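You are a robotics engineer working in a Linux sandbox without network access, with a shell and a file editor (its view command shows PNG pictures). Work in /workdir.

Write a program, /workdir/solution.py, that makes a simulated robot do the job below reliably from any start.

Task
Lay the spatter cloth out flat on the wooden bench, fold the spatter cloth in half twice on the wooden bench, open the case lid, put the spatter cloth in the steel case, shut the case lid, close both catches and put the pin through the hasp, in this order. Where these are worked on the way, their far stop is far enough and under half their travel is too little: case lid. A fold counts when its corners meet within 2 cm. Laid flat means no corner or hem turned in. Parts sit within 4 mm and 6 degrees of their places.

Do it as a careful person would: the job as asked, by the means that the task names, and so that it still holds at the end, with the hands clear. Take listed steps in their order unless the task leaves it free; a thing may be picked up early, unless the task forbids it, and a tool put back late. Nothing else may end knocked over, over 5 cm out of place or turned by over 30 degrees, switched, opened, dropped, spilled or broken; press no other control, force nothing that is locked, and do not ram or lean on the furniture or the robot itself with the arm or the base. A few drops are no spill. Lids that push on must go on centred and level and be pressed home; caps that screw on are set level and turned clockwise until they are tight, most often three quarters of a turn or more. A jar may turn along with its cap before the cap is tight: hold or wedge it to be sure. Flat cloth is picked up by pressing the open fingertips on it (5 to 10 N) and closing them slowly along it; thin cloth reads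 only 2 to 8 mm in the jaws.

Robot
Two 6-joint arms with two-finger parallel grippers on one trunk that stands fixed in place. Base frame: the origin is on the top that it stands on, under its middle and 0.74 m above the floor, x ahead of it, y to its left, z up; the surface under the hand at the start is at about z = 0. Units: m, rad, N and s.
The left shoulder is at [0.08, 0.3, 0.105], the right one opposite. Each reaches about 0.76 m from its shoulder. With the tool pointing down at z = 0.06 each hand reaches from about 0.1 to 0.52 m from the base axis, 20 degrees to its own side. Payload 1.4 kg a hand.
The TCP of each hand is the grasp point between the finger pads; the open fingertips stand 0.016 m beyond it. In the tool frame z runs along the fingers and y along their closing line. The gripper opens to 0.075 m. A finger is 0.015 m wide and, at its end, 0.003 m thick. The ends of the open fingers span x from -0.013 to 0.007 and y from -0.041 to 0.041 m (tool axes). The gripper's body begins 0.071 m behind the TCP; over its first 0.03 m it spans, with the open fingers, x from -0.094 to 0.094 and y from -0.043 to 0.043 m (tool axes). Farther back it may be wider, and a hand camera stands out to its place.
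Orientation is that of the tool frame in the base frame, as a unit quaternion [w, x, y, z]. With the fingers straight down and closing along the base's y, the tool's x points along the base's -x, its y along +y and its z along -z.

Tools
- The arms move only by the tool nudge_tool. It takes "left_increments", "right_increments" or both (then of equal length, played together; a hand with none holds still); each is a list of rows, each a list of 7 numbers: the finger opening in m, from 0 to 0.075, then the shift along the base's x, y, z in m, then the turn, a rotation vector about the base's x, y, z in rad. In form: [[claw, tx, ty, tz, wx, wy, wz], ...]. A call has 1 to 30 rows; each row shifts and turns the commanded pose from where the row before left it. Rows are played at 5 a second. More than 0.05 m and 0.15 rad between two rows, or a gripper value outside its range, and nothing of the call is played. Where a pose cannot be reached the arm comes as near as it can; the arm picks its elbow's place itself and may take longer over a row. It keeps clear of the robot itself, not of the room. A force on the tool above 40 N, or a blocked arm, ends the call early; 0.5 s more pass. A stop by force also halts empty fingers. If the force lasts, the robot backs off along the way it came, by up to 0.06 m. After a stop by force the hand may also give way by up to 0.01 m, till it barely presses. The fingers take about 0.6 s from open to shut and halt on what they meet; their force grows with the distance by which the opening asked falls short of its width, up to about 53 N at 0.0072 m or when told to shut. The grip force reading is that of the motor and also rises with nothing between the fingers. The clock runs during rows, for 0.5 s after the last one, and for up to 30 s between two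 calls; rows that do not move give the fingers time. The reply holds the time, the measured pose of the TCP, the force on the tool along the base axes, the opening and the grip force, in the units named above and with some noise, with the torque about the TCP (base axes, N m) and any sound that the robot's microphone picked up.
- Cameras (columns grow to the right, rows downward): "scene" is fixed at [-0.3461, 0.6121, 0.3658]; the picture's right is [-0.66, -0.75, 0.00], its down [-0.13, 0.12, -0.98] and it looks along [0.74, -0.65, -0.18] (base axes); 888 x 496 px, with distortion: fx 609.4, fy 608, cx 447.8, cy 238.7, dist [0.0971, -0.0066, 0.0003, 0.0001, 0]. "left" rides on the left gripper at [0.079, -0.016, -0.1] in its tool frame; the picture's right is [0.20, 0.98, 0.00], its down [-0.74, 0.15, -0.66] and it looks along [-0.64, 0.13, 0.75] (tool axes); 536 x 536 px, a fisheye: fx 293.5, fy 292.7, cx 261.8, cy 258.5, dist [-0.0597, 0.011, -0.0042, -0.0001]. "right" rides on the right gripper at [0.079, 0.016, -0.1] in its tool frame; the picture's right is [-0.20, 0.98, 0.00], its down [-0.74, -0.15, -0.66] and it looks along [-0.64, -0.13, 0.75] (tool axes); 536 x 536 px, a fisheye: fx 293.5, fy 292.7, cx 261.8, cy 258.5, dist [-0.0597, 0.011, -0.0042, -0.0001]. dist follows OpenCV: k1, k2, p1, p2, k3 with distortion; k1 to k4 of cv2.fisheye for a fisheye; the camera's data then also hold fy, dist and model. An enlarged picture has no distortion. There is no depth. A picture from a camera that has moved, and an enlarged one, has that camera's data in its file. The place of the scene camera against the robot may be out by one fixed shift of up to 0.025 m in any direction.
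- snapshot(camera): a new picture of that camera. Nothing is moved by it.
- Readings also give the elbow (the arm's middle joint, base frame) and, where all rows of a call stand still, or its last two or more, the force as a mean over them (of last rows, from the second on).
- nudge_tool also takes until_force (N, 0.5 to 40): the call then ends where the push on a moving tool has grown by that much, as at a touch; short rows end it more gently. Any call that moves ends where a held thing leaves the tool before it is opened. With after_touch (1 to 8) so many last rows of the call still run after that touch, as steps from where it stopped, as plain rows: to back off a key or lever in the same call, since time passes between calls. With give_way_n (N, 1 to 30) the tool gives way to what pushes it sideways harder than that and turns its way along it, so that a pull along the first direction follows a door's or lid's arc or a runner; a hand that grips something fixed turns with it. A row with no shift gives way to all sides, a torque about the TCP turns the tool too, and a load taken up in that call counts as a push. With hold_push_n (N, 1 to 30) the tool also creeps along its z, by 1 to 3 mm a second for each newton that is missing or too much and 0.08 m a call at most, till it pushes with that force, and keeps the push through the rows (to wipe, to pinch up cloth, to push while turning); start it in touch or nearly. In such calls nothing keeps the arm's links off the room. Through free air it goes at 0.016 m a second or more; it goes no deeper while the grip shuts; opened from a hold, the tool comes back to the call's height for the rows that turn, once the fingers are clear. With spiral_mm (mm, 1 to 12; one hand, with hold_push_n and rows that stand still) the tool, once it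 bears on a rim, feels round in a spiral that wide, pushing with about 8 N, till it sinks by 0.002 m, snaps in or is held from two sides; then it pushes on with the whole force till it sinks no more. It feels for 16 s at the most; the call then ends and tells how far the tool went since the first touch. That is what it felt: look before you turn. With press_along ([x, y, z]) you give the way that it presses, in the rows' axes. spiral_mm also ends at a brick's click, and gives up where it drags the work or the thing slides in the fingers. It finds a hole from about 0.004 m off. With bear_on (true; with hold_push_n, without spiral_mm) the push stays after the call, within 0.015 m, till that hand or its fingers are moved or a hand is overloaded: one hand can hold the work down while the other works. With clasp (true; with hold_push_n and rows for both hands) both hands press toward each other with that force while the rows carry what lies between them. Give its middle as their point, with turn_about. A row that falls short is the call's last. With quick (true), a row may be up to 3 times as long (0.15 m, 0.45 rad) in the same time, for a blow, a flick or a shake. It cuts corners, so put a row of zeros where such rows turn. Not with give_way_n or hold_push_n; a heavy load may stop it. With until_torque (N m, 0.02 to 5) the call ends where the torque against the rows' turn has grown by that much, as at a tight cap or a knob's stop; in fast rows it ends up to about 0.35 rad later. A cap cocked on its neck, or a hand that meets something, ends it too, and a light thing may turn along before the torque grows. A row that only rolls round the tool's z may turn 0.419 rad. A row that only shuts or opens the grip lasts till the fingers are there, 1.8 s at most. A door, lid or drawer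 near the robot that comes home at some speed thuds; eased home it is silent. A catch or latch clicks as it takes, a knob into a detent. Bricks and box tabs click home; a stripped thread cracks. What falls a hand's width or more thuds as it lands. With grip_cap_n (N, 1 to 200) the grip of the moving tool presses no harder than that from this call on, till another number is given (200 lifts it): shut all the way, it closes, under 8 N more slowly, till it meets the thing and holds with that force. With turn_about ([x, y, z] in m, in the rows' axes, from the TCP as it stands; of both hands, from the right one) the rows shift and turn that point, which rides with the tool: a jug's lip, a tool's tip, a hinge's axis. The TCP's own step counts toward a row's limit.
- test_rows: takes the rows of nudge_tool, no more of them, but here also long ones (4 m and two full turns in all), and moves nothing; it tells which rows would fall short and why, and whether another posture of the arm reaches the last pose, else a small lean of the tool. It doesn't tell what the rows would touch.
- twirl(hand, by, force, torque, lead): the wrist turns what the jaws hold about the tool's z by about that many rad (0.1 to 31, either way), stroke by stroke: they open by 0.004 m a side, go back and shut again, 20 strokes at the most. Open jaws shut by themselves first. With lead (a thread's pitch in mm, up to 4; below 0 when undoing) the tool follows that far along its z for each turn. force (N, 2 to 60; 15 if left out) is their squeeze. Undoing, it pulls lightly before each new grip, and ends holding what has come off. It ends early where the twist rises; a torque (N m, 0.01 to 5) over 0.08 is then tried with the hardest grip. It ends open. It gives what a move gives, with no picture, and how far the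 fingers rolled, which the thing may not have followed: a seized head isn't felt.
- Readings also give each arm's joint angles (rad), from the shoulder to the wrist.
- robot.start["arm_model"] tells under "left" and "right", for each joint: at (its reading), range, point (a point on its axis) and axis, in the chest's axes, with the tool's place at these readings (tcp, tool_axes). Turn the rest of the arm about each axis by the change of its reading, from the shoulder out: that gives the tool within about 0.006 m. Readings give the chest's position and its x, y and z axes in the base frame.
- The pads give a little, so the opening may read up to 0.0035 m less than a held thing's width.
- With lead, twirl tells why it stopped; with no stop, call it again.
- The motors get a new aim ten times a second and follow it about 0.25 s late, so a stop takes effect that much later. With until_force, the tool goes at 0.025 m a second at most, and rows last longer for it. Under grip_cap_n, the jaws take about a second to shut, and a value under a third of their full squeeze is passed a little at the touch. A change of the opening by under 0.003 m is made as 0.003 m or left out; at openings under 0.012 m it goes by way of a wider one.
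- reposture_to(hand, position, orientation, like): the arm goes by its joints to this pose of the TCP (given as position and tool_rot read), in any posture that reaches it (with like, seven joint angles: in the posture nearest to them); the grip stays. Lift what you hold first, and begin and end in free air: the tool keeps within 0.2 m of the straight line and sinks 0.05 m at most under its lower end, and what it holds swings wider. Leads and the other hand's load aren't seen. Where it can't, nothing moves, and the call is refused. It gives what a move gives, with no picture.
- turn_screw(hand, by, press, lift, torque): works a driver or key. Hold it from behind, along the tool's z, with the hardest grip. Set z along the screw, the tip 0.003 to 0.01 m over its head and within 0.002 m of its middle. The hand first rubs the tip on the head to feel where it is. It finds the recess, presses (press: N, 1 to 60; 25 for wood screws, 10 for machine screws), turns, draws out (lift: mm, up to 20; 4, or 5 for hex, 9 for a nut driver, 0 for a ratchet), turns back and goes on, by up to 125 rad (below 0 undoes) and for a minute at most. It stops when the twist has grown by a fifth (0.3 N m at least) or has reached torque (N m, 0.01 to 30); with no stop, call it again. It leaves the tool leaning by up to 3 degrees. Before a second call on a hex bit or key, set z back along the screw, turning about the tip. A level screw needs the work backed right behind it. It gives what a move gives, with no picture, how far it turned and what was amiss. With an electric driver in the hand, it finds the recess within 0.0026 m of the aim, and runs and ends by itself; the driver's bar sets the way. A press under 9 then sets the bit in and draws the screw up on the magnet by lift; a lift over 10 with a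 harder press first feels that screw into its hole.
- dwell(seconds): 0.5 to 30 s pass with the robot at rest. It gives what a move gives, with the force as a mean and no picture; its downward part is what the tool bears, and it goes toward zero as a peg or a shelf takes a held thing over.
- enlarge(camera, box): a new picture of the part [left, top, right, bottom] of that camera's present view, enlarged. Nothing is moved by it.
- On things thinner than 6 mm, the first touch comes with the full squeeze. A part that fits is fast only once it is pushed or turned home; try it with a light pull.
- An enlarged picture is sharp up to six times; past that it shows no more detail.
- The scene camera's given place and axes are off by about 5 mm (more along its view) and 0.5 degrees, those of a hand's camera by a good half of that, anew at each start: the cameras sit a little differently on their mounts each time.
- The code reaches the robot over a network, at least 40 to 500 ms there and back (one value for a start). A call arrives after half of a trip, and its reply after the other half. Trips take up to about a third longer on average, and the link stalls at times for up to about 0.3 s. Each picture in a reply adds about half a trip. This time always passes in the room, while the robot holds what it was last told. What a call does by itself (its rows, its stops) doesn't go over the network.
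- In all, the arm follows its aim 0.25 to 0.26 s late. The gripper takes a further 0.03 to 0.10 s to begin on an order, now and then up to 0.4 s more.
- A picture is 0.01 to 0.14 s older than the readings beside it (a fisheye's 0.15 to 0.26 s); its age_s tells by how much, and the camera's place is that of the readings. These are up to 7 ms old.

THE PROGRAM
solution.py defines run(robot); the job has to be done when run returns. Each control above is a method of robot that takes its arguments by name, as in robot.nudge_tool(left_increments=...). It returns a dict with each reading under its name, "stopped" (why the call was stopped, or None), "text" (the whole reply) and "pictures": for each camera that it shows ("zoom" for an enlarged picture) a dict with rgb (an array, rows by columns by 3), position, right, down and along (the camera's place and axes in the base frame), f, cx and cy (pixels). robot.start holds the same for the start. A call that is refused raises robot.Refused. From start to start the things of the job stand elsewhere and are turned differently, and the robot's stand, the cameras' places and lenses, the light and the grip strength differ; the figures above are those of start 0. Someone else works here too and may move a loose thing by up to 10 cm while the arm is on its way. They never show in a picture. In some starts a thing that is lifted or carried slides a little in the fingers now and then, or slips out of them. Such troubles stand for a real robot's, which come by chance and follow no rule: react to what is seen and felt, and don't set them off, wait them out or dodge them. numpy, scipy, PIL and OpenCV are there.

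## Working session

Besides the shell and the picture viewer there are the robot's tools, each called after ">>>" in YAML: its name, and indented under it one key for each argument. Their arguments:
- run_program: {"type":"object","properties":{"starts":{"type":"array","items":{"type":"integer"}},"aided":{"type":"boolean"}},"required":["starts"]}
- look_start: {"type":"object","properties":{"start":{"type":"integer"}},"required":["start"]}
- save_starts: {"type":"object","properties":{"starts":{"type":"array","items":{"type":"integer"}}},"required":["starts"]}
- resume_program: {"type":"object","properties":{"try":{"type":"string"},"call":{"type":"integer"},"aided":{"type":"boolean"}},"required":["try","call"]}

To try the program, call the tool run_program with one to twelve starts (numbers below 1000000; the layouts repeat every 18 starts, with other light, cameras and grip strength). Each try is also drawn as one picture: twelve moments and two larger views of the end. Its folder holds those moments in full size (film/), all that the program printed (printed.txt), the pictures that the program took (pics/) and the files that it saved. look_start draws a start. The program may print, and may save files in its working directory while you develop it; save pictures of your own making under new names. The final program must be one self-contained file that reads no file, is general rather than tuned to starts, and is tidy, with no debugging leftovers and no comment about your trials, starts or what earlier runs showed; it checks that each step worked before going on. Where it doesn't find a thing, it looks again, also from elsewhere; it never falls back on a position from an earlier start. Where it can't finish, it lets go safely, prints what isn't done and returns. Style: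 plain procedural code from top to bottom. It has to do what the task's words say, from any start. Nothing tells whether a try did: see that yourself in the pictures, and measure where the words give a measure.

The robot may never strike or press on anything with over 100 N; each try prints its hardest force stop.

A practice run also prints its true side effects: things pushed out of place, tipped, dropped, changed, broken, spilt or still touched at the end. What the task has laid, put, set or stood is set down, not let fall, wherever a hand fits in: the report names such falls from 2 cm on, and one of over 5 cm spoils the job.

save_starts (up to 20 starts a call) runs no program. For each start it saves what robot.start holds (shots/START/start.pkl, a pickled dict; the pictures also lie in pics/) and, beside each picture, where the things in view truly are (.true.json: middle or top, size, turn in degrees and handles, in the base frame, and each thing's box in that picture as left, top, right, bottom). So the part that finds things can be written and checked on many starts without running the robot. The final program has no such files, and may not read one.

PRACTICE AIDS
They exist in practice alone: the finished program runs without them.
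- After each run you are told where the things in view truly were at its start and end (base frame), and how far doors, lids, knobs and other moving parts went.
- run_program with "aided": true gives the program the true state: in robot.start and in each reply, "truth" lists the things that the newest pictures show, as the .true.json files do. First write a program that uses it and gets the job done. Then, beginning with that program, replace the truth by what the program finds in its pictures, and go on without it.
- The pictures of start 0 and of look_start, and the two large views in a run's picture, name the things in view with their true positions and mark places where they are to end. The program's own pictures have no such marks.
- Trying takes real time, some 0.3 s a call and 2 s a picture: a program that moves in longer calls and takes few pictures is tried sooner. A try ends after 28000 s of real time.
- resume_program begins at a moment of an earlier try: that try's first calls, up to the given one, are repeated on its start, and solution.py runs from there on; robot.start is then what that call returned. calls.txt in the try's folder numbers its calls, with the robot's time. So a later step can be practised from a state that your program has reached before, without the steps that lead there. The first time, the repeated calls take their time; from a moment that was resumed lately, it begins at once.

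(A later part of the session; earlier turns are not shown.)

```bash
cd /workdir; python3 /tmp/k3.py 046 0 16 4 120 117 109; tail -42 runs/046_start7/log.txt | cut -c1-210 | grep -v "^  File\|^    [a-z~]" | head -36
```

```text
== 0 ['pinch'] strip [4. 0.] [ 2. -6.] gather 25/19; pull60 84/79; over 84/79; closed 89/85; cl 0.0035; tent 150/147; 
  hang      39  0,-21,z43 -7,-8,z35 1,12,z39 7,17,z46
  draped    18  7,-8,z1 -6,5,z1 -2,2,z4 0,2,z7
  fold2     18  7,-8,z1 -6,4,z1 -2,2,z3 0,2,z7
  packet    18  7,-8,z1 -6,4,z1 -2,2,z3 0,2,z7
  round     18  7,-8,z1 -6,4,z1 -2,2,z3 0,2,z7
  closed    18  8,-8,z1 -5,5,z1 -2,2,z4 0,2,z7cl 0.0035; 
  hang      38  2,20,z21 9,6,z13 -3,-11,z12 -8,-15,z10
  draped    37  -1,19,z6 6,2,z7 -1,-2,z5 -4,-18,z5
  stowed    37  -1,19,z6 6,2,z7 -1,-2,z5 -4,-18,z5
== 16 [] strip [ 5. -1.] [ 6. -5.] gather 18/16; pull60 75/74; over 75/74; closed 84/84; cl 0.0037; tent 144/143; 
  hang      33  3,-12,z41 -7,-8,z39 -1,2,z39 5,20,z47
  draped    12  4,-4,z1 -6,2,z2 0,2,z2 2,0,z8
  fold2     12  4,-4,z1 -6,2,z2 0,2,z2 2,-1,z9
  packet    12  4,-4,z1 -6,2,z2 0,2,z2 2,-1,z9
  round     12  4,-4,z1 -6,2,z2 0,2,z2 2,-1,z9
  closed    12  4,-4,z1 -6,2,z2 0,2,z2 2,0,z8cl 0.0044; 
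  hang      42  1,17,z33 10,1,z18 -7,-2,z15 -3,-17,z9
  draped    23  -3,13,z8 5,-6,z8 2,3,z7 -5,-10,z5
  stowed    23  -2,13,z7 5,-6,z7 2,3,z7 -5,-10,z5
== 4 [] strip [ 1. -2.] [ 4. -6.] gather 23/19; pull60 80/77; over 80/77; closed 85/82; cl 0.0044; tent 150/147; 
  hang      29  5,-15,z46 -7,-7,z43 0,9,z41 3,14,z47
  draped    12  5,-7,z1 -4,1,z1 -1,3,z3 -1,2,z5
  fold2     12  5,-7,z1 -4,1,z1 -1,3,z3 -1,2,z5
  packet    12  5,-7,z1 -4,1,z1 -1,3,z3 -1,2,z5
  round     12  5,-7,z1 -4,1,z1 -1,3,z3 -1,2,z5
  closed    12  5,-7,z1 -4,1,z1 -1,3,z3 -1,2,z5cl 0.0034; 
  hang      67  22,26,z32 11,6,z22 -10,-12,z13 -23,-20,z12
  draped    40  6,12,z23 8,0,z19 6,0,z15 -21,-12,z5
  stowed    40  6,12,z22 8,0,z18 6,0,z14 -21,-12,z5
== 120 [] strip [ 3. -3.] [ 5. -6.] gather 20/17; pull60 72/69; over 72/69; closed 83/79; cl 0.0039; tent 149/146; 
  hang      36  4,-15,z42 -8,-13,z39 0,7,z39 3,21,z44
  draped    14  5,-6,z1 -7,1,z2 0,2,z3 1,2,z6
  fold2     14  5,-6,z1 -7,2,z2 0,2,z2 1,2,z6
  packet    14  5,-6,z1 -7,2,z2 0,2,z2 1,2,z6
  round     14  5,-6,z1 -7,2,z2 0,2,z2 1,2,z6
  closed    14  5,-6,z1 -7,2,z2 0,2,z2 1,2,z6cl 0.0028; 
  packet    14  5,-6,z1 -7,2,z2 0,2,z2 1,2,z6
  round     14  5,-6,z1 -7,2,z2 0,2,z2 1,2,z6
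  closed    14  5,-6,z1 -7,2,z1 0,2,z2 1,2,z6cl 0.0034; 
  hang      47  16,18,z16 10,4,z7 -11,-8,z5 -16,-14,z5
  draped    41  6,15,z5 7,2,z7 5,1,z5 -19,-18,z5
  stowed    41  6,15,z5 8,2,z7 6,1,z5 -18,-18,z5
== 117 [] strip [15. -7.] [-11.  18.] gather -3/20; pull60 41/67; over 41/66; closed 77/78; cl 0.0033; tent 136/137; 
  hang      47  -18,-20,z43 2,-14,z22 4,22,z42 10,11,z22
  draped    47  -10,-26,z1 0,12,z1 6,-4,z6 4,18,z3
  fold2     47  -10,-27,z1 0,12,z1 6,-2,z6 4,18,z2
  packet    47  -10,-27,z1 0,12,z1 6,-2,z6 4,18,z2
  round     47  -10,-27,z1 0,12,z1 6,-2,z6 4,18,z2
  closed    46  -10,-27,z1 0,12,z1 6,-3,z6 4,17,z3cl 0.003; 
  hang      48  21,-2,z42 12,10,z14 -22,-12,z22 -11,4,z10
  draped    39  -13,-12,z35 13,8,z23 -11,-8,z5 12,12,z18
== 109 [] strip [ 5. -4.] [17. -9.] gather 26/18; pull60 73/71; over 73/71; closed 88/85; cl 0.0043; tent 152/148; 
  hang      31  7,-13,z46 -9,-12,z46 0,7,z39 3,17,z47
  draped    13  6,-6,z1 -4,-1,z2 0,5,z4 -1,3,z7
  fold2     13  6,-6,z1 -4,-1,z2 0,5,z4 -1,3,z8
[114 t=202 w=504]     lay_flat/lay_sheet/draw/settle l 1 tip [0.0505,-0.2009,0.2905] F [-1.3,1.3,-1.3] M [0.01,0.03,0.04] w 0.0023 58.1 
[115 t=203 w=508]     lay_flat/lay_sheet/draw/settle l 1 tip [0.0487,-0.2034,0.2815] F [2.1,-2.5,1.6] M [0.06,0.11,-0.05] w 0.0023 57.7 
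[115 t=203 w=509] carry left room 0.1494 clear 0.05708 jump 0.096 z [0.02,-0.25,-0.97] y [1.0,-0.01,0.03]
[115 t=203 w=509] carry right room 0.135 clear 0.03731 jump 0.1082 z [0.02,-0.04,-1.0] y [1.0,0.02,0.02]
[116 t=209 w=533]     lay_sheet/draw/carry l 20 tip [-0.2409,-0.2032,0.0308] F [-0.3,0.8,-0.9] M [0.02,-0.08,0.0] w 0.0023 58 
[116 t=209 w=533]     lay_sheet/draw/carry r 20 tip [-0.2369,-0.4592,0.03] F [1.9,-0.8,0.4] M [0.05,-0.07,-0.02] w 0.002 57.7 
[117 t=210 w=538]     lay_flat/lay_sheet/draw/settle l 1 tip [-0.2455,-0.2015,0.0263] F [1.2,-1.5,0.7] M [0.05,-0.09,-0.04] w 0.0023 57.5 
[117 t=210 w=538]     lay_flat/lay_sheet/draw/settle r 1 tip [-0.244,-0.4579,0.0288] F [1.4,-0.8,0.1] M [-0.01,-0.09,0.02] w 0.002 57.8 
[118 t=211 w=544]     lay_flat/lay_sheet/draw/settle l 1 tip [-0.2455,-0.202,0.0273] F [0.0,0.7,-0.5] M [-0.03,-0.04,0.01] w 0.0023 58.2 
[119 t=212 w=549]     lay_flat/lay_sheet/draw/settle l 1 tip [-0.2451,-0.2036,0.0297] F [-1.1,0.7,-0.5] M [0.04,-0.09,0.02] w 0.0023 57.7 
[120 t=218 w=570]     lay_flat/lay_sheet/let_go/fingers l 4 tip [-0.246,-0.2052,0.0328] F [1.4,-1.9,0.4] M [-0.01,-0.06,0.04] w 0.0601 0.1 
[120 t=218 w=570]     lay_flat/lay_sheet/let_go/fingers r 4 tip [-0.2454,-0.4578,0.0281] F [-0.3,-0.9,-0.3] M [0.01,-0.02,0.01] w 0.0601 0.1 
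[120 t=218 w=571] carry left room 0.2046 clear 0.05597 jump 0.07605 z [0.05,-0.28,-0.96] y [1.0,-0.01,0.05]
[120 t=218 w=571] carry right room 0.2565 clear 0.03703 jump 0.06149 z [0.06,-0.05,-1.0] y [1.0,0.02,0.06]
[121 t=220 w=577]     lay_sheet/let_go/carry l 4 tip [-0.2467,-0.2045,0.1022] F [-0.5,2.7,-1.3] M [0.0,-0.05,0.02] w 0.0601 0.1 
[121 t=220 w=577]     lay_sheet/let_go/carry r 4 tip [-0.2491,-0.4568,0.0949] F [-0.3,0.2,-0.4] M [0.0,-0.01,-0.03] w 0.0601 0 
[122 t=224 w=594]     survey/park/travel l 15 tip [-0.1544,0.2786,0.1795] F [0.5,-0.6,-1.0] M [0.03,-0.01,-0.03] w 0.0749 0 
[123 t=227 w=608]     survey/look_over/travel r 11 tip [-0.1684,-0.3474,0.1746] F [-0.3,-0.7,0.9] M [0.03,0.0,0.03] w 0.0749 0 
[124 t=227 w=611]   view 25 right lay_flat/survey/look_over [[-0.164,0.224,0.179],[-0.115,0.072,0.001],[-0.151,-0.085,0.006],[-0.2,0.181,0.001]] 0.25 0.193
[125 t=232 w=629]     survey/look_over/travel r 16 tip [-0.1729,-0.3576,0.1834] F [-0.9,-0.7,-0.4] M [0.02,0.0,0.0] w 0.0749 0 
[126 t=232 w=632]   view 26 right lay_flat/survey/look_over [[-0.164,0.224,0.179],[-0.115,0.071,0.001],[-0.151,-0.085,0.006],[-0.2,0.181,0.001]] 0.25 0.193
[127 t=235 w=643]     survey/look_over/travel r 9 tip [-0.134,-0.3753,0.1567] F [-0.4,1.1,-1.7] M [-0.02,0.0,0.03] w 0.0749 0 
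[128 t=235 w=645]   view 27 right lay_flat/survey/look_over [[-0.164,0.225,0.179],[-0.115,0.072,0.001],[-0.151,-0.085,0.006],[-0.2,0.181,0.001]] 0.25 0.193
[129 t=240 w=664]     survey/look_over/travel r 17 tip [-0.1244,-0.341,0.1651] F [0.2,0.2,-0.6] M [0.02,0.01,-0.02] w 0.0749 0 
[130 t=240 w=667]   view 28 right lay_flat/survey/look_over [[-0.164,0.225,0.179],[-0.115,0.072,0.001],[-0.151,-0.085,0.006],[-0.2,0.181,0.001]] 0.25 0.193
Traceback (most recent call last):
<run_path>.Failed: the cloth was not found
```

```bash
cd /workdir/src; wc -l *.py; cat g_fold.py
```

```text
   171 a_geom.py
   119 b_calib.py
   367 c_move.py
   181 d_hold.py
    85 dev.py
   229 e_see.py
   331 f_flat.py
   339 g_fold.py
   123 h_case.py
   311 i_pin.py
    92 x17.py
    37 x18.py
    37 x19.py
    30 x20.py
    38 x21.py
    85 x22.py
    33 x23.py
    32 x24.py
    25 z_main.py
  2665 total


# ---------------------------------------------------------------- folding

# A fold is pinched up as a ridge along the middle line. Hung from it and drawn along, both halves come down as one.
GATHER = 0.047  # the opening from which a ridge is pinched up
TENT = 0.068  # at this height of the ridge the cloth is taut, and its ends still lie on the bench
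PACKET = 0.135  # how far the twice folded cloth hangs below the fingertips
TWO_LAYERS, FOUR_LAYERS = 0.00195, 0.00285  # the jaws read more than this on so many layers


def drape(places, way, length, ends, lean):
    """Hang the held cloth over these places, and draw it along `way` as it sinks, so that all layers trail."""
    draw(places, way, [(0, length + 0.02)], 0.003, step=0.015)
    look("right"); state("hang")  # dev
    draw(places, way, [(0.02, length + 0.004), (0.05, length - 0.012), (0.085, length - 0.025)], 0.01, step=0.012)
    S.held.update({hand: spin(lean * np.cross(UP, way)) @ S.held[hand] for hand in places})
    draw(places, way, ends, 0.003, step=0.012)
    look("right"); state("draped"); note("lean", *(tip_pose(h)[1][:, 2] for h in places))  # dev


def slip_off(hands, way):
    """Let go of a crease, and draw the fingers off it along `way` and up."""
    fingers(hands, [0.012, 0.022, 0.022, 0.022])
    carry({hand: [tip_pose(hand)[0] + ahead * way + z * UP for ahead, z in ((0.04, 0.03), (0.05, 0.08))] for hand in hands}, 0.012)


def drop_ridge(hands, way):
    """Lay a ridge down to one side and let go of it."""
    carry({hand: [tip_pose(hand)[0] * [1, 1, 0] + ahead * way + z * UP for ahead, z in ((0.03, 0.055), (0.05, 0.02))]
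           for hand in hands}, 0.012)
    let_go(hands, 0.04)


def close_lightly():
    """Shut the right hand slowly on what stands between its fingers. True if it then holds all four layers."""
    for _ in range(3):
        openings = [*np.arange(0, width("right") - 0.003, 0.004)[::-1], 0, 0]
        if not play({"right": [[opening, 0, 0, 0.0002 * (-1) ** k, 0, 0, 0] for k, opening in enumerate(openings)]}):
            break
    S.held["right"] = tip_pose("right")[1]
    look("right"); state("closed"); note("closed", width("right"))  # dev
    return FOUR_LAYERS < width("right") < 0.012


def hems_about(view, way, inward, offsets, at):
    """How far the cloth reaches on the bench behind and ahead of the fingertips that carry this view's camera."""
    tip, steps = tip_pose(view["hand"])[0], np.arange(0.03, 0.21, CELL)
    reaches = [reach_of(view, tip + at * inward, sign * way, steps, (offsets - at)[:, None] * inward) for sign in (-1, 1)]
    note("hems", view["hand"], 1000 * np.array(reaches), "true", np.sort(1000 * (true_corners() - tip) @ way).round(), width(view["hand"]))  # dev
    LOG[-1].update(tag=f"hems{tip[2] > .03 and S.grip[view['hand']] == 0:d}", way=way)  # dev
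    return reaches


def on_edge(view, edge, inward):
    """A point of the cloth's edge, set right by a close view of it."""
    lines = np.arange(-0.07, 0.071, 0.005)[:, None] * np.cross(UP, inward)
    off = reach_of(view, edge, -inward, np.arange(-0.03, 0.036, CELL), lines)
    note("on_edge", view["hand"], 1000 * off)  # dev
    if not abs(off) < 0.02:
        raise Failed("the cloth has been moved")
    return edge - 0.6 * off * inward


def on_middle(hand, edge, way, inward):
    """The middle of a full-length edge of the cloth, set right by a look from above it."""
    view = look(hand)
    behind, ahead = hems_about(view, way, inward, np.arange(0.01, 0.12, 0.005), 0.03)
    off = (tip_pose(hand)[0] - edge) @ way + (ahead - behind) / 2
    if not (abs(behind + ahead - CLOTH) < 0.03 and abs(off) < 0.02):
        raise Failed("the cloth has been moved")
    return on_edge(view, edge, inward) + 0.7 * off * way


def pinch_middle(mask):
    """Pinch up a ridge across the flat cloth, a hand at each end of it. Returns these ends, and the way across it."""
    corners = outer_corners(mask)
    ends = {"left": corners[[0, 3]].mean(0), "right": corners[[1, 2]].mean(0)}
    way, (x, y, _) = into_cloth(ends), in_bench(ends["right"])
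    inward = {hand: SIDE[hand] * np.cross(way, UP) for hand in SIDE}
    insets = {"left": 0.021, "right": max(0.022, (x < TRAY_X + 0.04) * (TRAY_Y + 0.02 - y))}
    points = {hand: ends[hand] + insets[hand] * inward[hand] for hand in SIDE}
    axes, cost = stances(points, dict.fromkeys(SIDE, heading(way)), GATHER, 0, 1)
    note("ridge1", cost, *(x for h in SIDE for x in (axes[h][:, 0], axes[h][:, 2])), S.trim)  # dev
    if cost > 8:
        turn_cloth(middle_of(mask), lane_middle(), wrap(S.bench[2] - heading(way)))
        raise Failed("the cloth lay out of reach")
    for hand in ("right", "left"):
        insets[hand] += 0.007 * (axes[hand][:, 0] @ inward[hand] > 0)
        hover(hand, points[hand], axes[hand], GATHER)
    for hand in SIDE:
        points[hand] = on_middle(hand, ends[hand], way, inward[hand]) + insets[hand] * inward[hand] + S.trim[hand] * way
    pinch(points)
    return {hand: points[hand] - 0.0015 * inward[hand] + S.touched[hand] * UP for hand in SIDE}, way


def halves_match(way, least, most):
    """True if the cloth reaches equally far behind and ahead of both hands, and in all from `least` to `most`."""
    good = True
    for hand in SIDE:
        behind, ahead = hems_about(look(hand), way, SIDE[hand] * np.cross(way, UP), np.arange(0, 0.09, 0.005), -0.015)
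        good &= holds(hand) and abs(ahead - behind + 0.001) < 0.012 and least < ahead + behind < most
        S.trim[hand] += np.clip(0.08 * np.nan_to_num(ahead - behind), -0.0015, 0.0015)
        note("MISS1", hand, 1000 * (ahead - behind), 1000 * (ahead + behind), width(hand), good)  # dev
    return good


def fold_first(mask):
    """Fold the flat cloth into a strip that lies across the lane, its crease toward the robot."""
    ends, way = pinch_middle(mask)
    if not (halves_match(way, CLOTH - 0.055, CLOTH - 0.027) and min(map(width, SIDE)) > TWO_LAYERS):
        undo_pinch(SIDE, GATHER + 0.012)
        raise Failed("the ridge was not pinched up well")
    draw(ends, way, [(0, TENT)], 0.003, step=0.012)
    if not halves_match(way, 0.175, 0.225):
        drop_ridge(SIDE, way)
        raise Failed("the ridge was off the middle")
    length, span = (CLOTH - GATHER) / 2 + 0.006, size(between_hands())
    carry({hand: [tip_pose(hand)[0] * [1, 1, 0] + (length + 0.025) * UP] for hand in SIDE}, 0.015)
    turn_held(SIDE, S.bench[2] - heading(way))
    places = abreast(min(out_from_robot(0.445), 0.105), LANE, 0, span)
    drape(places, -away(), length, [(0.135, length - 0.07), (0.175, 0.03), (0.19, 0.016)], 0.6)
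    slip_off(SIDE, -0.6 * away())


def pull_ridge(mask):
    """Pinch the strip at its crease, where both layers come, and pull till a ridge runs right across it.

    Returns the middle of the ridge, and the way across it."""
    box = bundle(mask)[0]
    way, across = unit(box[1] - box[0]), unit(box[3] - box[0])
    crease = edge_of(mask, -across)
    R, cost = stance("right", crease + 0.011 * across, heading(way), 0.068)
    note("ridge2", cost, R[:, 2], crease)  # dev
    hover("right", crease + 0.011 * across, R, 0.068)
    point = on_middle("right", crease, way, across) + 0.011 * across
    if not pinch({"right": point}):
        raise Failed("the pinch missed")
    state("gathered")  # dev
    for pull, height in ((0.06, 0.017), (0.07, 0.028)):
        draw({"right": point}, -across, [(pull, height)], step=0.005)
        reach = sum(hems_about(look("right"), way, across, np.arange(0, 0.14, 0.005), 0.135))
        state(f"pull{1000 * pull:.0f}")  # dev
        if not reach > 0.264:
            break
    return point + (0.07 - pull) * across, way


def ends_about(way):
    """How far the strip reaches behind and ahead of the right hand, which holds its middle."""
    return hems_about(look("right"), way, np.cross(UP, way), np.arange(-0.06, 0.061, 0.005), 0.06)


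def raise_ridge(point, way):
    """Let go of the ridge, take it anew at its middle and raise it. True if it is held deep and evenly."""
    for _ in range(3):
        fingers(["right"], [0.012, 0.03])
        shift(["right"], 0.035 * UP)
        go("right", point + 0.05 * UP, stance("right", point + 0.01 * UP, heading(way), 0.046)[0], grip=0.046)
        look("right"); state("over")  # dev
        go("right", point + 0.015 * UP)
        settle({"right": point + 0.0095 * UP})
        if close_lightly():
            if not sum(ends_about(way)) > 0.25:
                break
            draw({"right": point}, way, [(0, 0.04)], 0.003, step=0.012)
    held = width("right") > FOUR_LAYERS
    draw({"right": point}, way, [(0, TENT)], 0.003, step=0.012)
    behind, ahead = ends_about(way)
    state("tent"); note("MISS2", 1000 * (ahead - behind), 1000 * (ahead + behind))  # dev
    return held and holds("right") and abs(ahead - behind - 0.0045) < 0.0085 and 0.12 < ahead + behind < 0.195


def lay_packet(way):
    """Lift the cloth by its held middle, and lay it down on the bench with the new crease to the right."""
    right = np.cross(away(), UP)
    turn_held(["right"], heading(right) - heading(way))
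    carry({"right": [tip_pose("right")[0] * [1, 1, 0] + (PACKET + 0.025) * UP]}, 0.012)
    path = [(0.11, PACKET - 0.03), (0.145, PACKET - 0.045), (0.175, PACKET - 0.075), (0.19, 0.035), (0.2, 0.016), (0.215, 0.012)]
    drape({"right": at_bench(out_from_robot(0.3), -0.18)}, right, PACKET, path, 0.6)
    slip_off(["right"], 0.6 * right)


def straighten(mask):
    """Draw the ends of the rumpled strip apart."""
    x, outward = in_bench(middle_of(mask))[0], {hand: SIDE[hand] * np.cross(UP, away()) for hand in SIDE}
    drag({hand: (edge_of(mask, out) - 0.025 * out, at_bench(x, LANE) + 0.135 * out) for hand, out in outward.items()})


def fold_second(mask):
    """Fold the strip into a packet."""
    point, way = pull_ridge(mask)
    if not raise_ridge(point, way):
        drop_ridge(["right"], way)
        straighten(survey(lane_middle())[1])
        raise Failed("the ridge was off the middle")
    lay_packet(way)


def is_folded(mask, length):
    """True if an outline is that of the cloth folded evenly to half its breadth and to this length."""
    sides = bundle(mask)[1]
    note("folded?", sides, mask.sum() * CELL ** 2 / sides.prod())  # dev
    even = mask.sum() * CELL ** 2 > 0.89 * sides.prod()
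    return even and abs(sides[0] - length - 0.007) < 0.016 and abs(sides[1] - CLOTH / 2 - 0.006) < 0.015


def open_strip(mask, inset):
    """Lift the strip by the far corners of its top layer, so that it falls open, and lay it down."""
    ends = dict(zip(SIDE, outer_corners(mask)[[3, 2]]))
    way = into_cloth(ends)
    points = {hand: end - (0.014 + inset) * way + inset * SIDE[hand] * np.cross(way, UP) for hand, end in ends.items()}
    axes, cost = stances(points, dict.fromkeys(SIDE, heading(way)), 0.042, 0, 1)
    note("open_strip", cost)  # dev
    if cost > 8:
        raise Failed("the cloth lay out of reach")
    for hand in ("right", "left"):
        hover(hand, points[hand], axes[hand], 0.042)
    if not pinch(points) or max(map(width, SIDE)) > FOUR_LAYERS:
        undo_pinch(SIDE, 0.05)
        raise Failed("the top layer was not held alone")
    turn_held(SIDE, S.bench[2] - heading(way))
    lay_sheet()


def shake_out(mask, opening):
    """Lift the cloth by the far left corner of its top layer, so that it falls open, and lay it along the lane."""
    corner = outer_corners(mask)[3]
    point = corner + (opening / 2 + 0.025) * unit(middle_of(mask) - corner)
    hover("right", point, stance("right", point, S.bench[2], opening)[0], opening)
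    if not pinch({"right": point}, 9):
        raise Failed("the pinch missed")
    start, end = at_bench(out_from_robot(0.38), LANE + 0.1), at_bench(out_from_robot(0.23), LANE - 0.12)
    carry({"right": [point + 0.15 * UP, start + 0.4 * UP]})
    scene()  # dev
    draw({"right": start}, end - start, [(0, 0.37), (0.25, 0.28), (0.6, 0.14), (1, RELEASE)], 0.01)
    let_go(["right"])


def unfold(mask):
    """Undo folds that have gone wrong."""
    ways = [(open_strip, inset) for inset in (0.022, 0.034, 0.046) if bundle(mask)[1][0] > 0.22]
    for undo, measure in ways + [(shake_out, opening) for opening in (0.045, 0.06, 0.07)]:
        with another_try():
            return undo(mask, measure)
        mask = survey(lane_middle())[1]
        state("unfold")  # dev


def fold_twice():
    """Lay the cloth flat and fold it twice, anew from where it is not as it should be."""
    S.trim = {"left": 0.0, "right": -0.0025}  # the right fingertips creep ahead as they press
    for _ in range(10):
        mask, folds = lay_flat()[1], 0
        with another_try():
            fold_first(mask)
            folds = 1
        if not folds:
            continue
        mask = survey(lane_middle())[1]
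        state("fold1")  # dev
        for _ in range(3):
            if folds == 1 and is_folded(mask, CLOTH):
                with another_try():
                    fold_second(mask)
                    folds = 2
                mask = survey(lane_middle())[1]
                state("fold2")  # dev
        if folds == 2 and is_folded(mask, CLOTH / 2):
            return
        unfold(mask)
    raise Failed("the folds are not even")


# ---------------------------------------------------------------- putting the cloth in the case

def take_packet(mask, bite):
    """Take the packet by its crease, one finger of the right hand below it. Returns the way from there into it."""
    box = bundle(mask)[0]
    inward = unit(box[0] - box[1])
    crease, grip = edge_of(mask, -inward), bite * inward + 0.0115 * UP
    tilts = {tilt: stance("right", crease + grip, heading(inward), 0.032, tilt) for tilt in (0.75, 0.65, 0.55, 0.45)}
    tilt = min(tilts, key=lambda tilt: tilts[tilt][1] - 3 * tilt)
    R, cost = tilts[tilt]
    note("take_packet", cost, tilt, R[:, 2], bite)  # dev
    if cost > 8:
        raise Failed("the cloth lay out of reach")
    back = -0.035 * R[:, 2]
    hover("right", crease + grip + back - 0.02 * UP, R, 0.032)
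    go("right", crease + grip + back, step=0.02)
    point = on_edge(look("right"), crease, inward) + grip
    state("near")  # dev
    settle({"right": point + back}, 0.002)
    go("right", point + 0.003 * UP, step=0.01)
    settle({"right": point}, 0.0015)
    look("right"); state("round")  # dev
    if not close_lightly():
        slip_off(["right"], -0.6 * inward)
        raise Failed("not all layers were held")
    S.held["right"] = spin(tilt * np.cross(UP, inward)) @ R
    return inward


def lay_in_case(inward):
    """Carry the packet, held by its crease, over the open case and lay it on the floor from the far wall on.

    It lands on its other side, which evens out how its layers have slid on each other."""
    way, places = -level(S.case[2]), {"right": at_case(0.088, -0.004, 0.004)}
    turn_held(["right"], heading(way) - heading(inward))
    start = tip_pose("right")[0] * [1, 1, 0]
    carry({"right": [start + (PACKET + 0.03) * UP, (start + at_case(0.03, 0)) / 2 + (PACKET + 0.09) * UP]}, step=0.012)
    draw(places, way, [(0.06, PACKET + 0.085), (0.04, PACKET + 0.025)], 0.01, step=0.015)
    scene()  # dev
    drape(places, way, PACKET - 0.008, [(0.12, PACKET - 0.075), (0.145, 0.032), (0.155, 0.016)], 0.35)
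    slip_off(["right"], 0.3 * way)


def lies_in_case():
    """True if views from above show cloth on the case's floor and none on or over its walls."""
    x, y = np.meshgrid(*[np.arange(-0.14, 0.14, 0.002)] * 2)
    ring, views = np.maximum(abs(x), abs(y)), []
    for _ in range(2):
        views.append(look_over("right", square(at_case(0, 0, 0.004), 0.2), views, 0.3))
    orange = np.min([sample(view, (orangeness(view) > 0.5) | (unhidden(view) == 0), at_case(x, y, 0.05)) for view in views], 0)
    seen = np.max([sample(view, unhidden(view), at_case(x, y, 0.05)) for view in views], 0)
    inside, over = ((orange * seen)[where].sum() * 0.002 ** 2 for where in (ring < 0.1, ring > 0.107))
    state("stowed"); note("in case", inside, over)  # dev
    return inside > 0.008 and over < 0.0001


def stow():
    for bite in (0.011, 0.016, 0.021, 0.016, 0.026):
        mask = survey(lane_middle())[1]
        state("packet")  # dev
        with another_try():
            lay_in_case(take_packet(mask, bite))
            if lies_in_case():
                return
    raise Failed("the cloth is not in the case")
```

```bash
cd /workdir/src; cat d_hold.py; cat z_main.py; cat x24.py
```

```text
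# ---------------------------------------------------------------- taking and carrying

HOVER = 0.06
RELEASE = 0.029  # from this height the pinched pleat springs open as it lands


def heading(v):
    return np.arctan2(v[..., 1], v[..., 0])


def level(angle):
    """The level unit vector with this heading."""
    return np.stack([np.cos(angle), np.sin(angle), 0 * angle], -1)


def wrap(angle, period=2 * np.pi):
    return (angle + period / 2) % period - period / 2


def strain(hand, q, grip, want=0.015, **room):
    """A cost that is nil where the arm has room in its joints and round it, and passes 1 where it has too little."""
    return (np.maximum(0.16 - joint_room(q), 0) / 0.09) ** 4 + (
        np.maximum(want - clearance(hand, q, grip, **room), 0) / (want - 0.004)) ** 4


def stance(hand, point, closing, grip, tilt=0.0, toward=(0, 0, 0), camera=(0, 0, 0), **room):
    """The best tool axes for a pinch at a point along the heading `closing`, and their cost.

    The fingertips are level, or by `tilt` the one ahead is higher. If they can, they point down and so far `toward`,
    and the hand's camera stands out to the side `camera`."""
    yaw, lean = (a.ravel() for a in np.meshgrid(closing + np.radians(np.arange(0, 360, 5)), np.arange(-0.75, 0.8, 0.05)))
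    R = hand_axes(yaw, lean)
    cost = size(R[..., 2] * [1, 1, 0] - toward) ** 2 + 8 * wrap(yaw + np.pi / 2 - closing, np.pi) ** 2
    cost += size(np.array(camera)) * (R[..., 0] @ camera < 0)
    R, cost = spin(tilt * level(closing - np.pi / 2)) @ R[cost < 2], cost[cost < 2]
    for rise in (0, HOVER):
        q = joints_at(hand, point + rise * UP, R)
        cost = cost + strain(hand, q, grip, **room) + 0.015 * np.nan_to_num((q[:, 4:] ** 2).sum(1))
    return R[np.argmin(cost)], cost.min()


def stances(points, closings, grip, tilt, cameras_out=0):
    """The tool axes for hands that pinch at the same time and keep clear of each other, and the greater cost."""
    axes, costs, other = {}, {}, False
    for hand in ("left", "right", "left"):
        across = points[OTHER[hand]] - points[hand]
        toward = unit(across) * max(0, 6 * (0.205 - size(across)))
        axes[hand], costs[hand] = stance(hand, points[hand], closings[hand], grip, tilt, toward, -cameras_out * unit(across), other=other)
        other = joints_at(hand, points[hand] + HOVER / 2 * UP, axes[hand])
    return axes, max(costs.values())


def hover(hand, point, R, opening):
    if not travel(hand, joints_at(hand, point + HOVER * UP, R), grip=opening):
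        raise Failed(f"the {hand} arm was kept from its place")


def bear_down(points, push):
    """From above them, set the fingertips on these points and press."""
    follow({hand: line(hand, point + 0.012 * UP) for hand, point in points.items()}, 0.02)
    settle({hand: point + 0.009 * UP for hand, point in points.items()}, 0.002)
    shift(points, -0.012 * UP, 0.007)
    play({hand: [[S.grip[hand], 0, 0, 0, 0, 0, 0]] * 5 for hand in points}, hold_push_n=push, press_along=[0, 0, -1])


def pinch(points, push=7):
    """From above it, press the open fingertips on the cloth and close them along it. True if cloth is then held."""
    bear_down(points, push)
    for hand in points: look(hand)  # dev
    for _ in range(3):
        steps = np.arange(0, max(map(width, points)) - 0.003, 0.004)[::-1]
        rows = [[opening, 0, 0, 0, 0, 0, 0] for opening in [*steps, 0]]
        if not play(dict.fromkeys(points, rows), hold_push_n=push, press_along=[0, 0, -1]):
            break
    S.held.update({hand: tip_pose(hand)[1] for hand in points})
    S.touched.update({hand: tip_pose(hand)[0][2] for hand in points})
    ease(points, 0.015)
    for hand in points: look(hand); note("pinched", hand, width(hand))  # dev
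    return all(map(holds, points))


def undo_pinch(hands, opening, push=7):
    """Press pinched cloth back on the bench and open the fingertips along it, so that it lies flat again."""
    bear_down({hand: tip_pose(hand)[0] * [1, 1, 0] for hand in hands}, push)
    rows = [[step, 0, 0, 0, 0, 0, 0] for step in np.arange(0.012, opening, 0.004)]
    play(dict.fromkeys(hands, rows), hold_push_n=push, press_along=[0, 0, -1])
    shift(hands, 0.09 * UP, 0.04)


def holds(hand):
    return width(hand) > 0.00025


def ease(hands, height, within=0.006):
    """Take the push off the bench."""
    aims = {hand: tip_pose(hand)[0] * [1, 1, 0] + height * UP for hand in hands}
    shift(hands, (0.012 + height) * UP)
    settle(aims, within)


def plan_carry(hand, route, beside):
    """Joint readings that take the fingertips along a route, the jaws kept square to the cloth as the arm allows."""
    start, R = tip_pose(hand)
    points = through([start, *route], 6)
    turning = Rotation.from_matrix(S.held[hand] @ R.T).as_rotvec()
    wishes = spin(np.linspace(0, 1, len(points))[:, None] * turning) @ R
    path = [joints(hand)]
    for k, (point, wish) in enumerate(zip(points[1:], wishes[1:]), 1):
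        hem, other = np.cross(wish[:, 1], UP), beside is not None and beside[k]
        for spread in (0.4, 0.12, 0.03):
            tries = spin(np.linspace(0, spread, 120)[:, None] * S.random.normal(size=(120, 3))) @ R
            q = joints_at(hand, point, tries)
            cost = 0.6 * angle_between(tries, wish) ** 2 + 2 * size(hem @ (tries - wish)) ** 2 + 0.2 * size(q - path[-1]) ** 2
            best = np.argmin(np.nan_to_num(cost + strain(hand, q, 0, 0.02, other=other), nan=1e9))
            R = tries[best]
        path.append(q[best])


def carry(routes, step=0.02, **options):
    """Take the hands along their routes, turning them to the axes in S.held."""
    paths = {}
    for hand in ("left", "right", "left") if len(routes) > 1 else routes:
        paths[hand] = plan_carry(hand, routes[hand], paths.get(OTHER[hand]))
    for hand, path in paths.items():  # dev
        note("carry", hand, "room", joint_room(path).min(), "clear", clearance(hand, path, 0, other=paths.get(OTHER[hand], False)).min(), "jump", abs(np.diff(path, axis=0)).max(), "z", forward(hand, path[-1])[1][:, 2].round(2), "y", forward(hand, path[-1])[1][:, 1].round(2))  # dev
    return follow({hand: through(path, 4) for hand, path in paths.items()}, step, **options)


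def turn_held(hands, angle):
    S.held.update({hand: turn(2, wrap(angle)) @ S.held[hand] for hand in hands})


def between_hands():
    return tip_pose("right")[0] - tip_pose("left")[0]


def abreast(x, y, z, span):
    """Places for the two hands side by side about a point of the bench's frame."""
    return {hand: at_bench(x, y + SIDE[hand] * span / 2, z) for hand in SIDE}


def stretch(most):
    """Move the hands apart till the cloth between them is taut. Returns how far apart they then are."""
    way = unit(between_hands())
    while size(between_hands()) < most:
        stopped = play({hand: [[0, *(-0.003 * SIDE[hand] * way), 0, 0, 0], [0] * 7, [0] * 7] for hand in SIDE})
        pull = np.subtract(S.reply["left_force"], S.reply["right_force"]) @ way / 2
        note("span", size(between_hands()), "pull", pull)  # dev
        if stopped or pull > 3:
            break
    return size(between_hands())


def let_go(hands, opening=0.06):
    """Open the fingers where they are and lift them clear."""
    fingers(hands, [0.012, opening / 2, opening, opening])
    carry({hand: [tip_pose(hand)[0] + 0.07 * UP] for hand in hands})


def put_down():
    """Lower what the hands hold till it rests on something, and let go of it."""
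    for hand in SIDE:
        if S.grip[hand] == 0 and holds(hand):
            shift([hand], -max(tip_pose(hand)[0][2] - 0.02, 0.001) * UP, 0.02, until_force=8)
    for hand in SIDE:
        fingers([hand], [max(S.grip[hand], 0.04)] * 2, grip_cap_n=200)
        if tip_pose(hand)[0][2] < 0.15:
            shift([hand], 0.07 * UP)


@contextlib.contextmanager
def another_try():
    """If the steps within fail, put down what is held and go on."""
    try:
        yield
    except (Failed, S.robot.Refused):
        note("FAILED", traceback.format_exc()[-400:])  # dev
        put_down()


# ---------------------------------------------------------------- the job

def get_ready():
    find_case()
    S.near = {hand: near_edge(hand) for hand in SIDE}
    clear_lane()


def run(robot):
    begin(robot)
    steps = [(get_ready, "find the things"), (fold_twice, "lay the cloth flat and fold it twice"),
             (open_lid, "open the lid"), (stow, "put the cloth in the case"), (shut_lid, "shut the lid"),
             (close_catches, "close the catches"), (pin_the_hasp, "put the pin through the hasp")]
    try:
        while steps:
            steps[0][0]()
            steps.pop(0)
        for hand in SIDE:
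            park(hand)
        print("Done.")
    except Exception as why:
        print(f"Stopped: {why}. Not done: {', '.join(name for _, name in steps) or 'nothing'}.")
        put_down()


def spread4():
    c = true_corners(); return size(c[:, None] - c).max()
FORCE = []
_is_folded, _raise_ridge, _halves_match = is_folded, raise_ridge, halves_match
def is_folded(mask, length):
    own = _is_folded(mask, length); c = true_corners(); d = np.sort(size(c[:, None] - c), 1)
    kind = 'strip' if length > .2 else 'packet'
    note('JUDGE', kind, own, 1000 * (d[:, 1].max() if length > .2 else spread4()))
    if own and kind in FORCE: FORCE[:] = [kind + '!']
    return own and kind + '!' not in FORCE
def raise_ridge(point, way):
    ok = _raise_ridge(point, way)
    if 'tent' in FORCE: FORCE.clear(); return False
    return ok
def halves_match(way, least, most):
    ok = _halves_match(way, least, most)
    if 'pinch' in FORCE: FORCE.clear(); return False
    return ok
_unfold = unfold
def unfold(mask):
    if FORCE and FORCE[0][-1] == '!': FORCE.clear()
    note('UNFOLD'); _unfold(mask)
def main(robot):
    global LIMIT
    dev_start(robot); LIMIT = 780
    k = STARTS.index(D.start) if D.start in STARTS else 0
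    FORCE[:] = ['strip', 'tent', 'tent', 'pinch', 'pinch'][k:k + 1]; note('KIND', FORCE)
    fold_twice()
    open_lid(); stow(); note('DONE')
STARTS = [6, 10, 108, 0, 115, 7, 109, 16, 4, 116, 120, 117]
```

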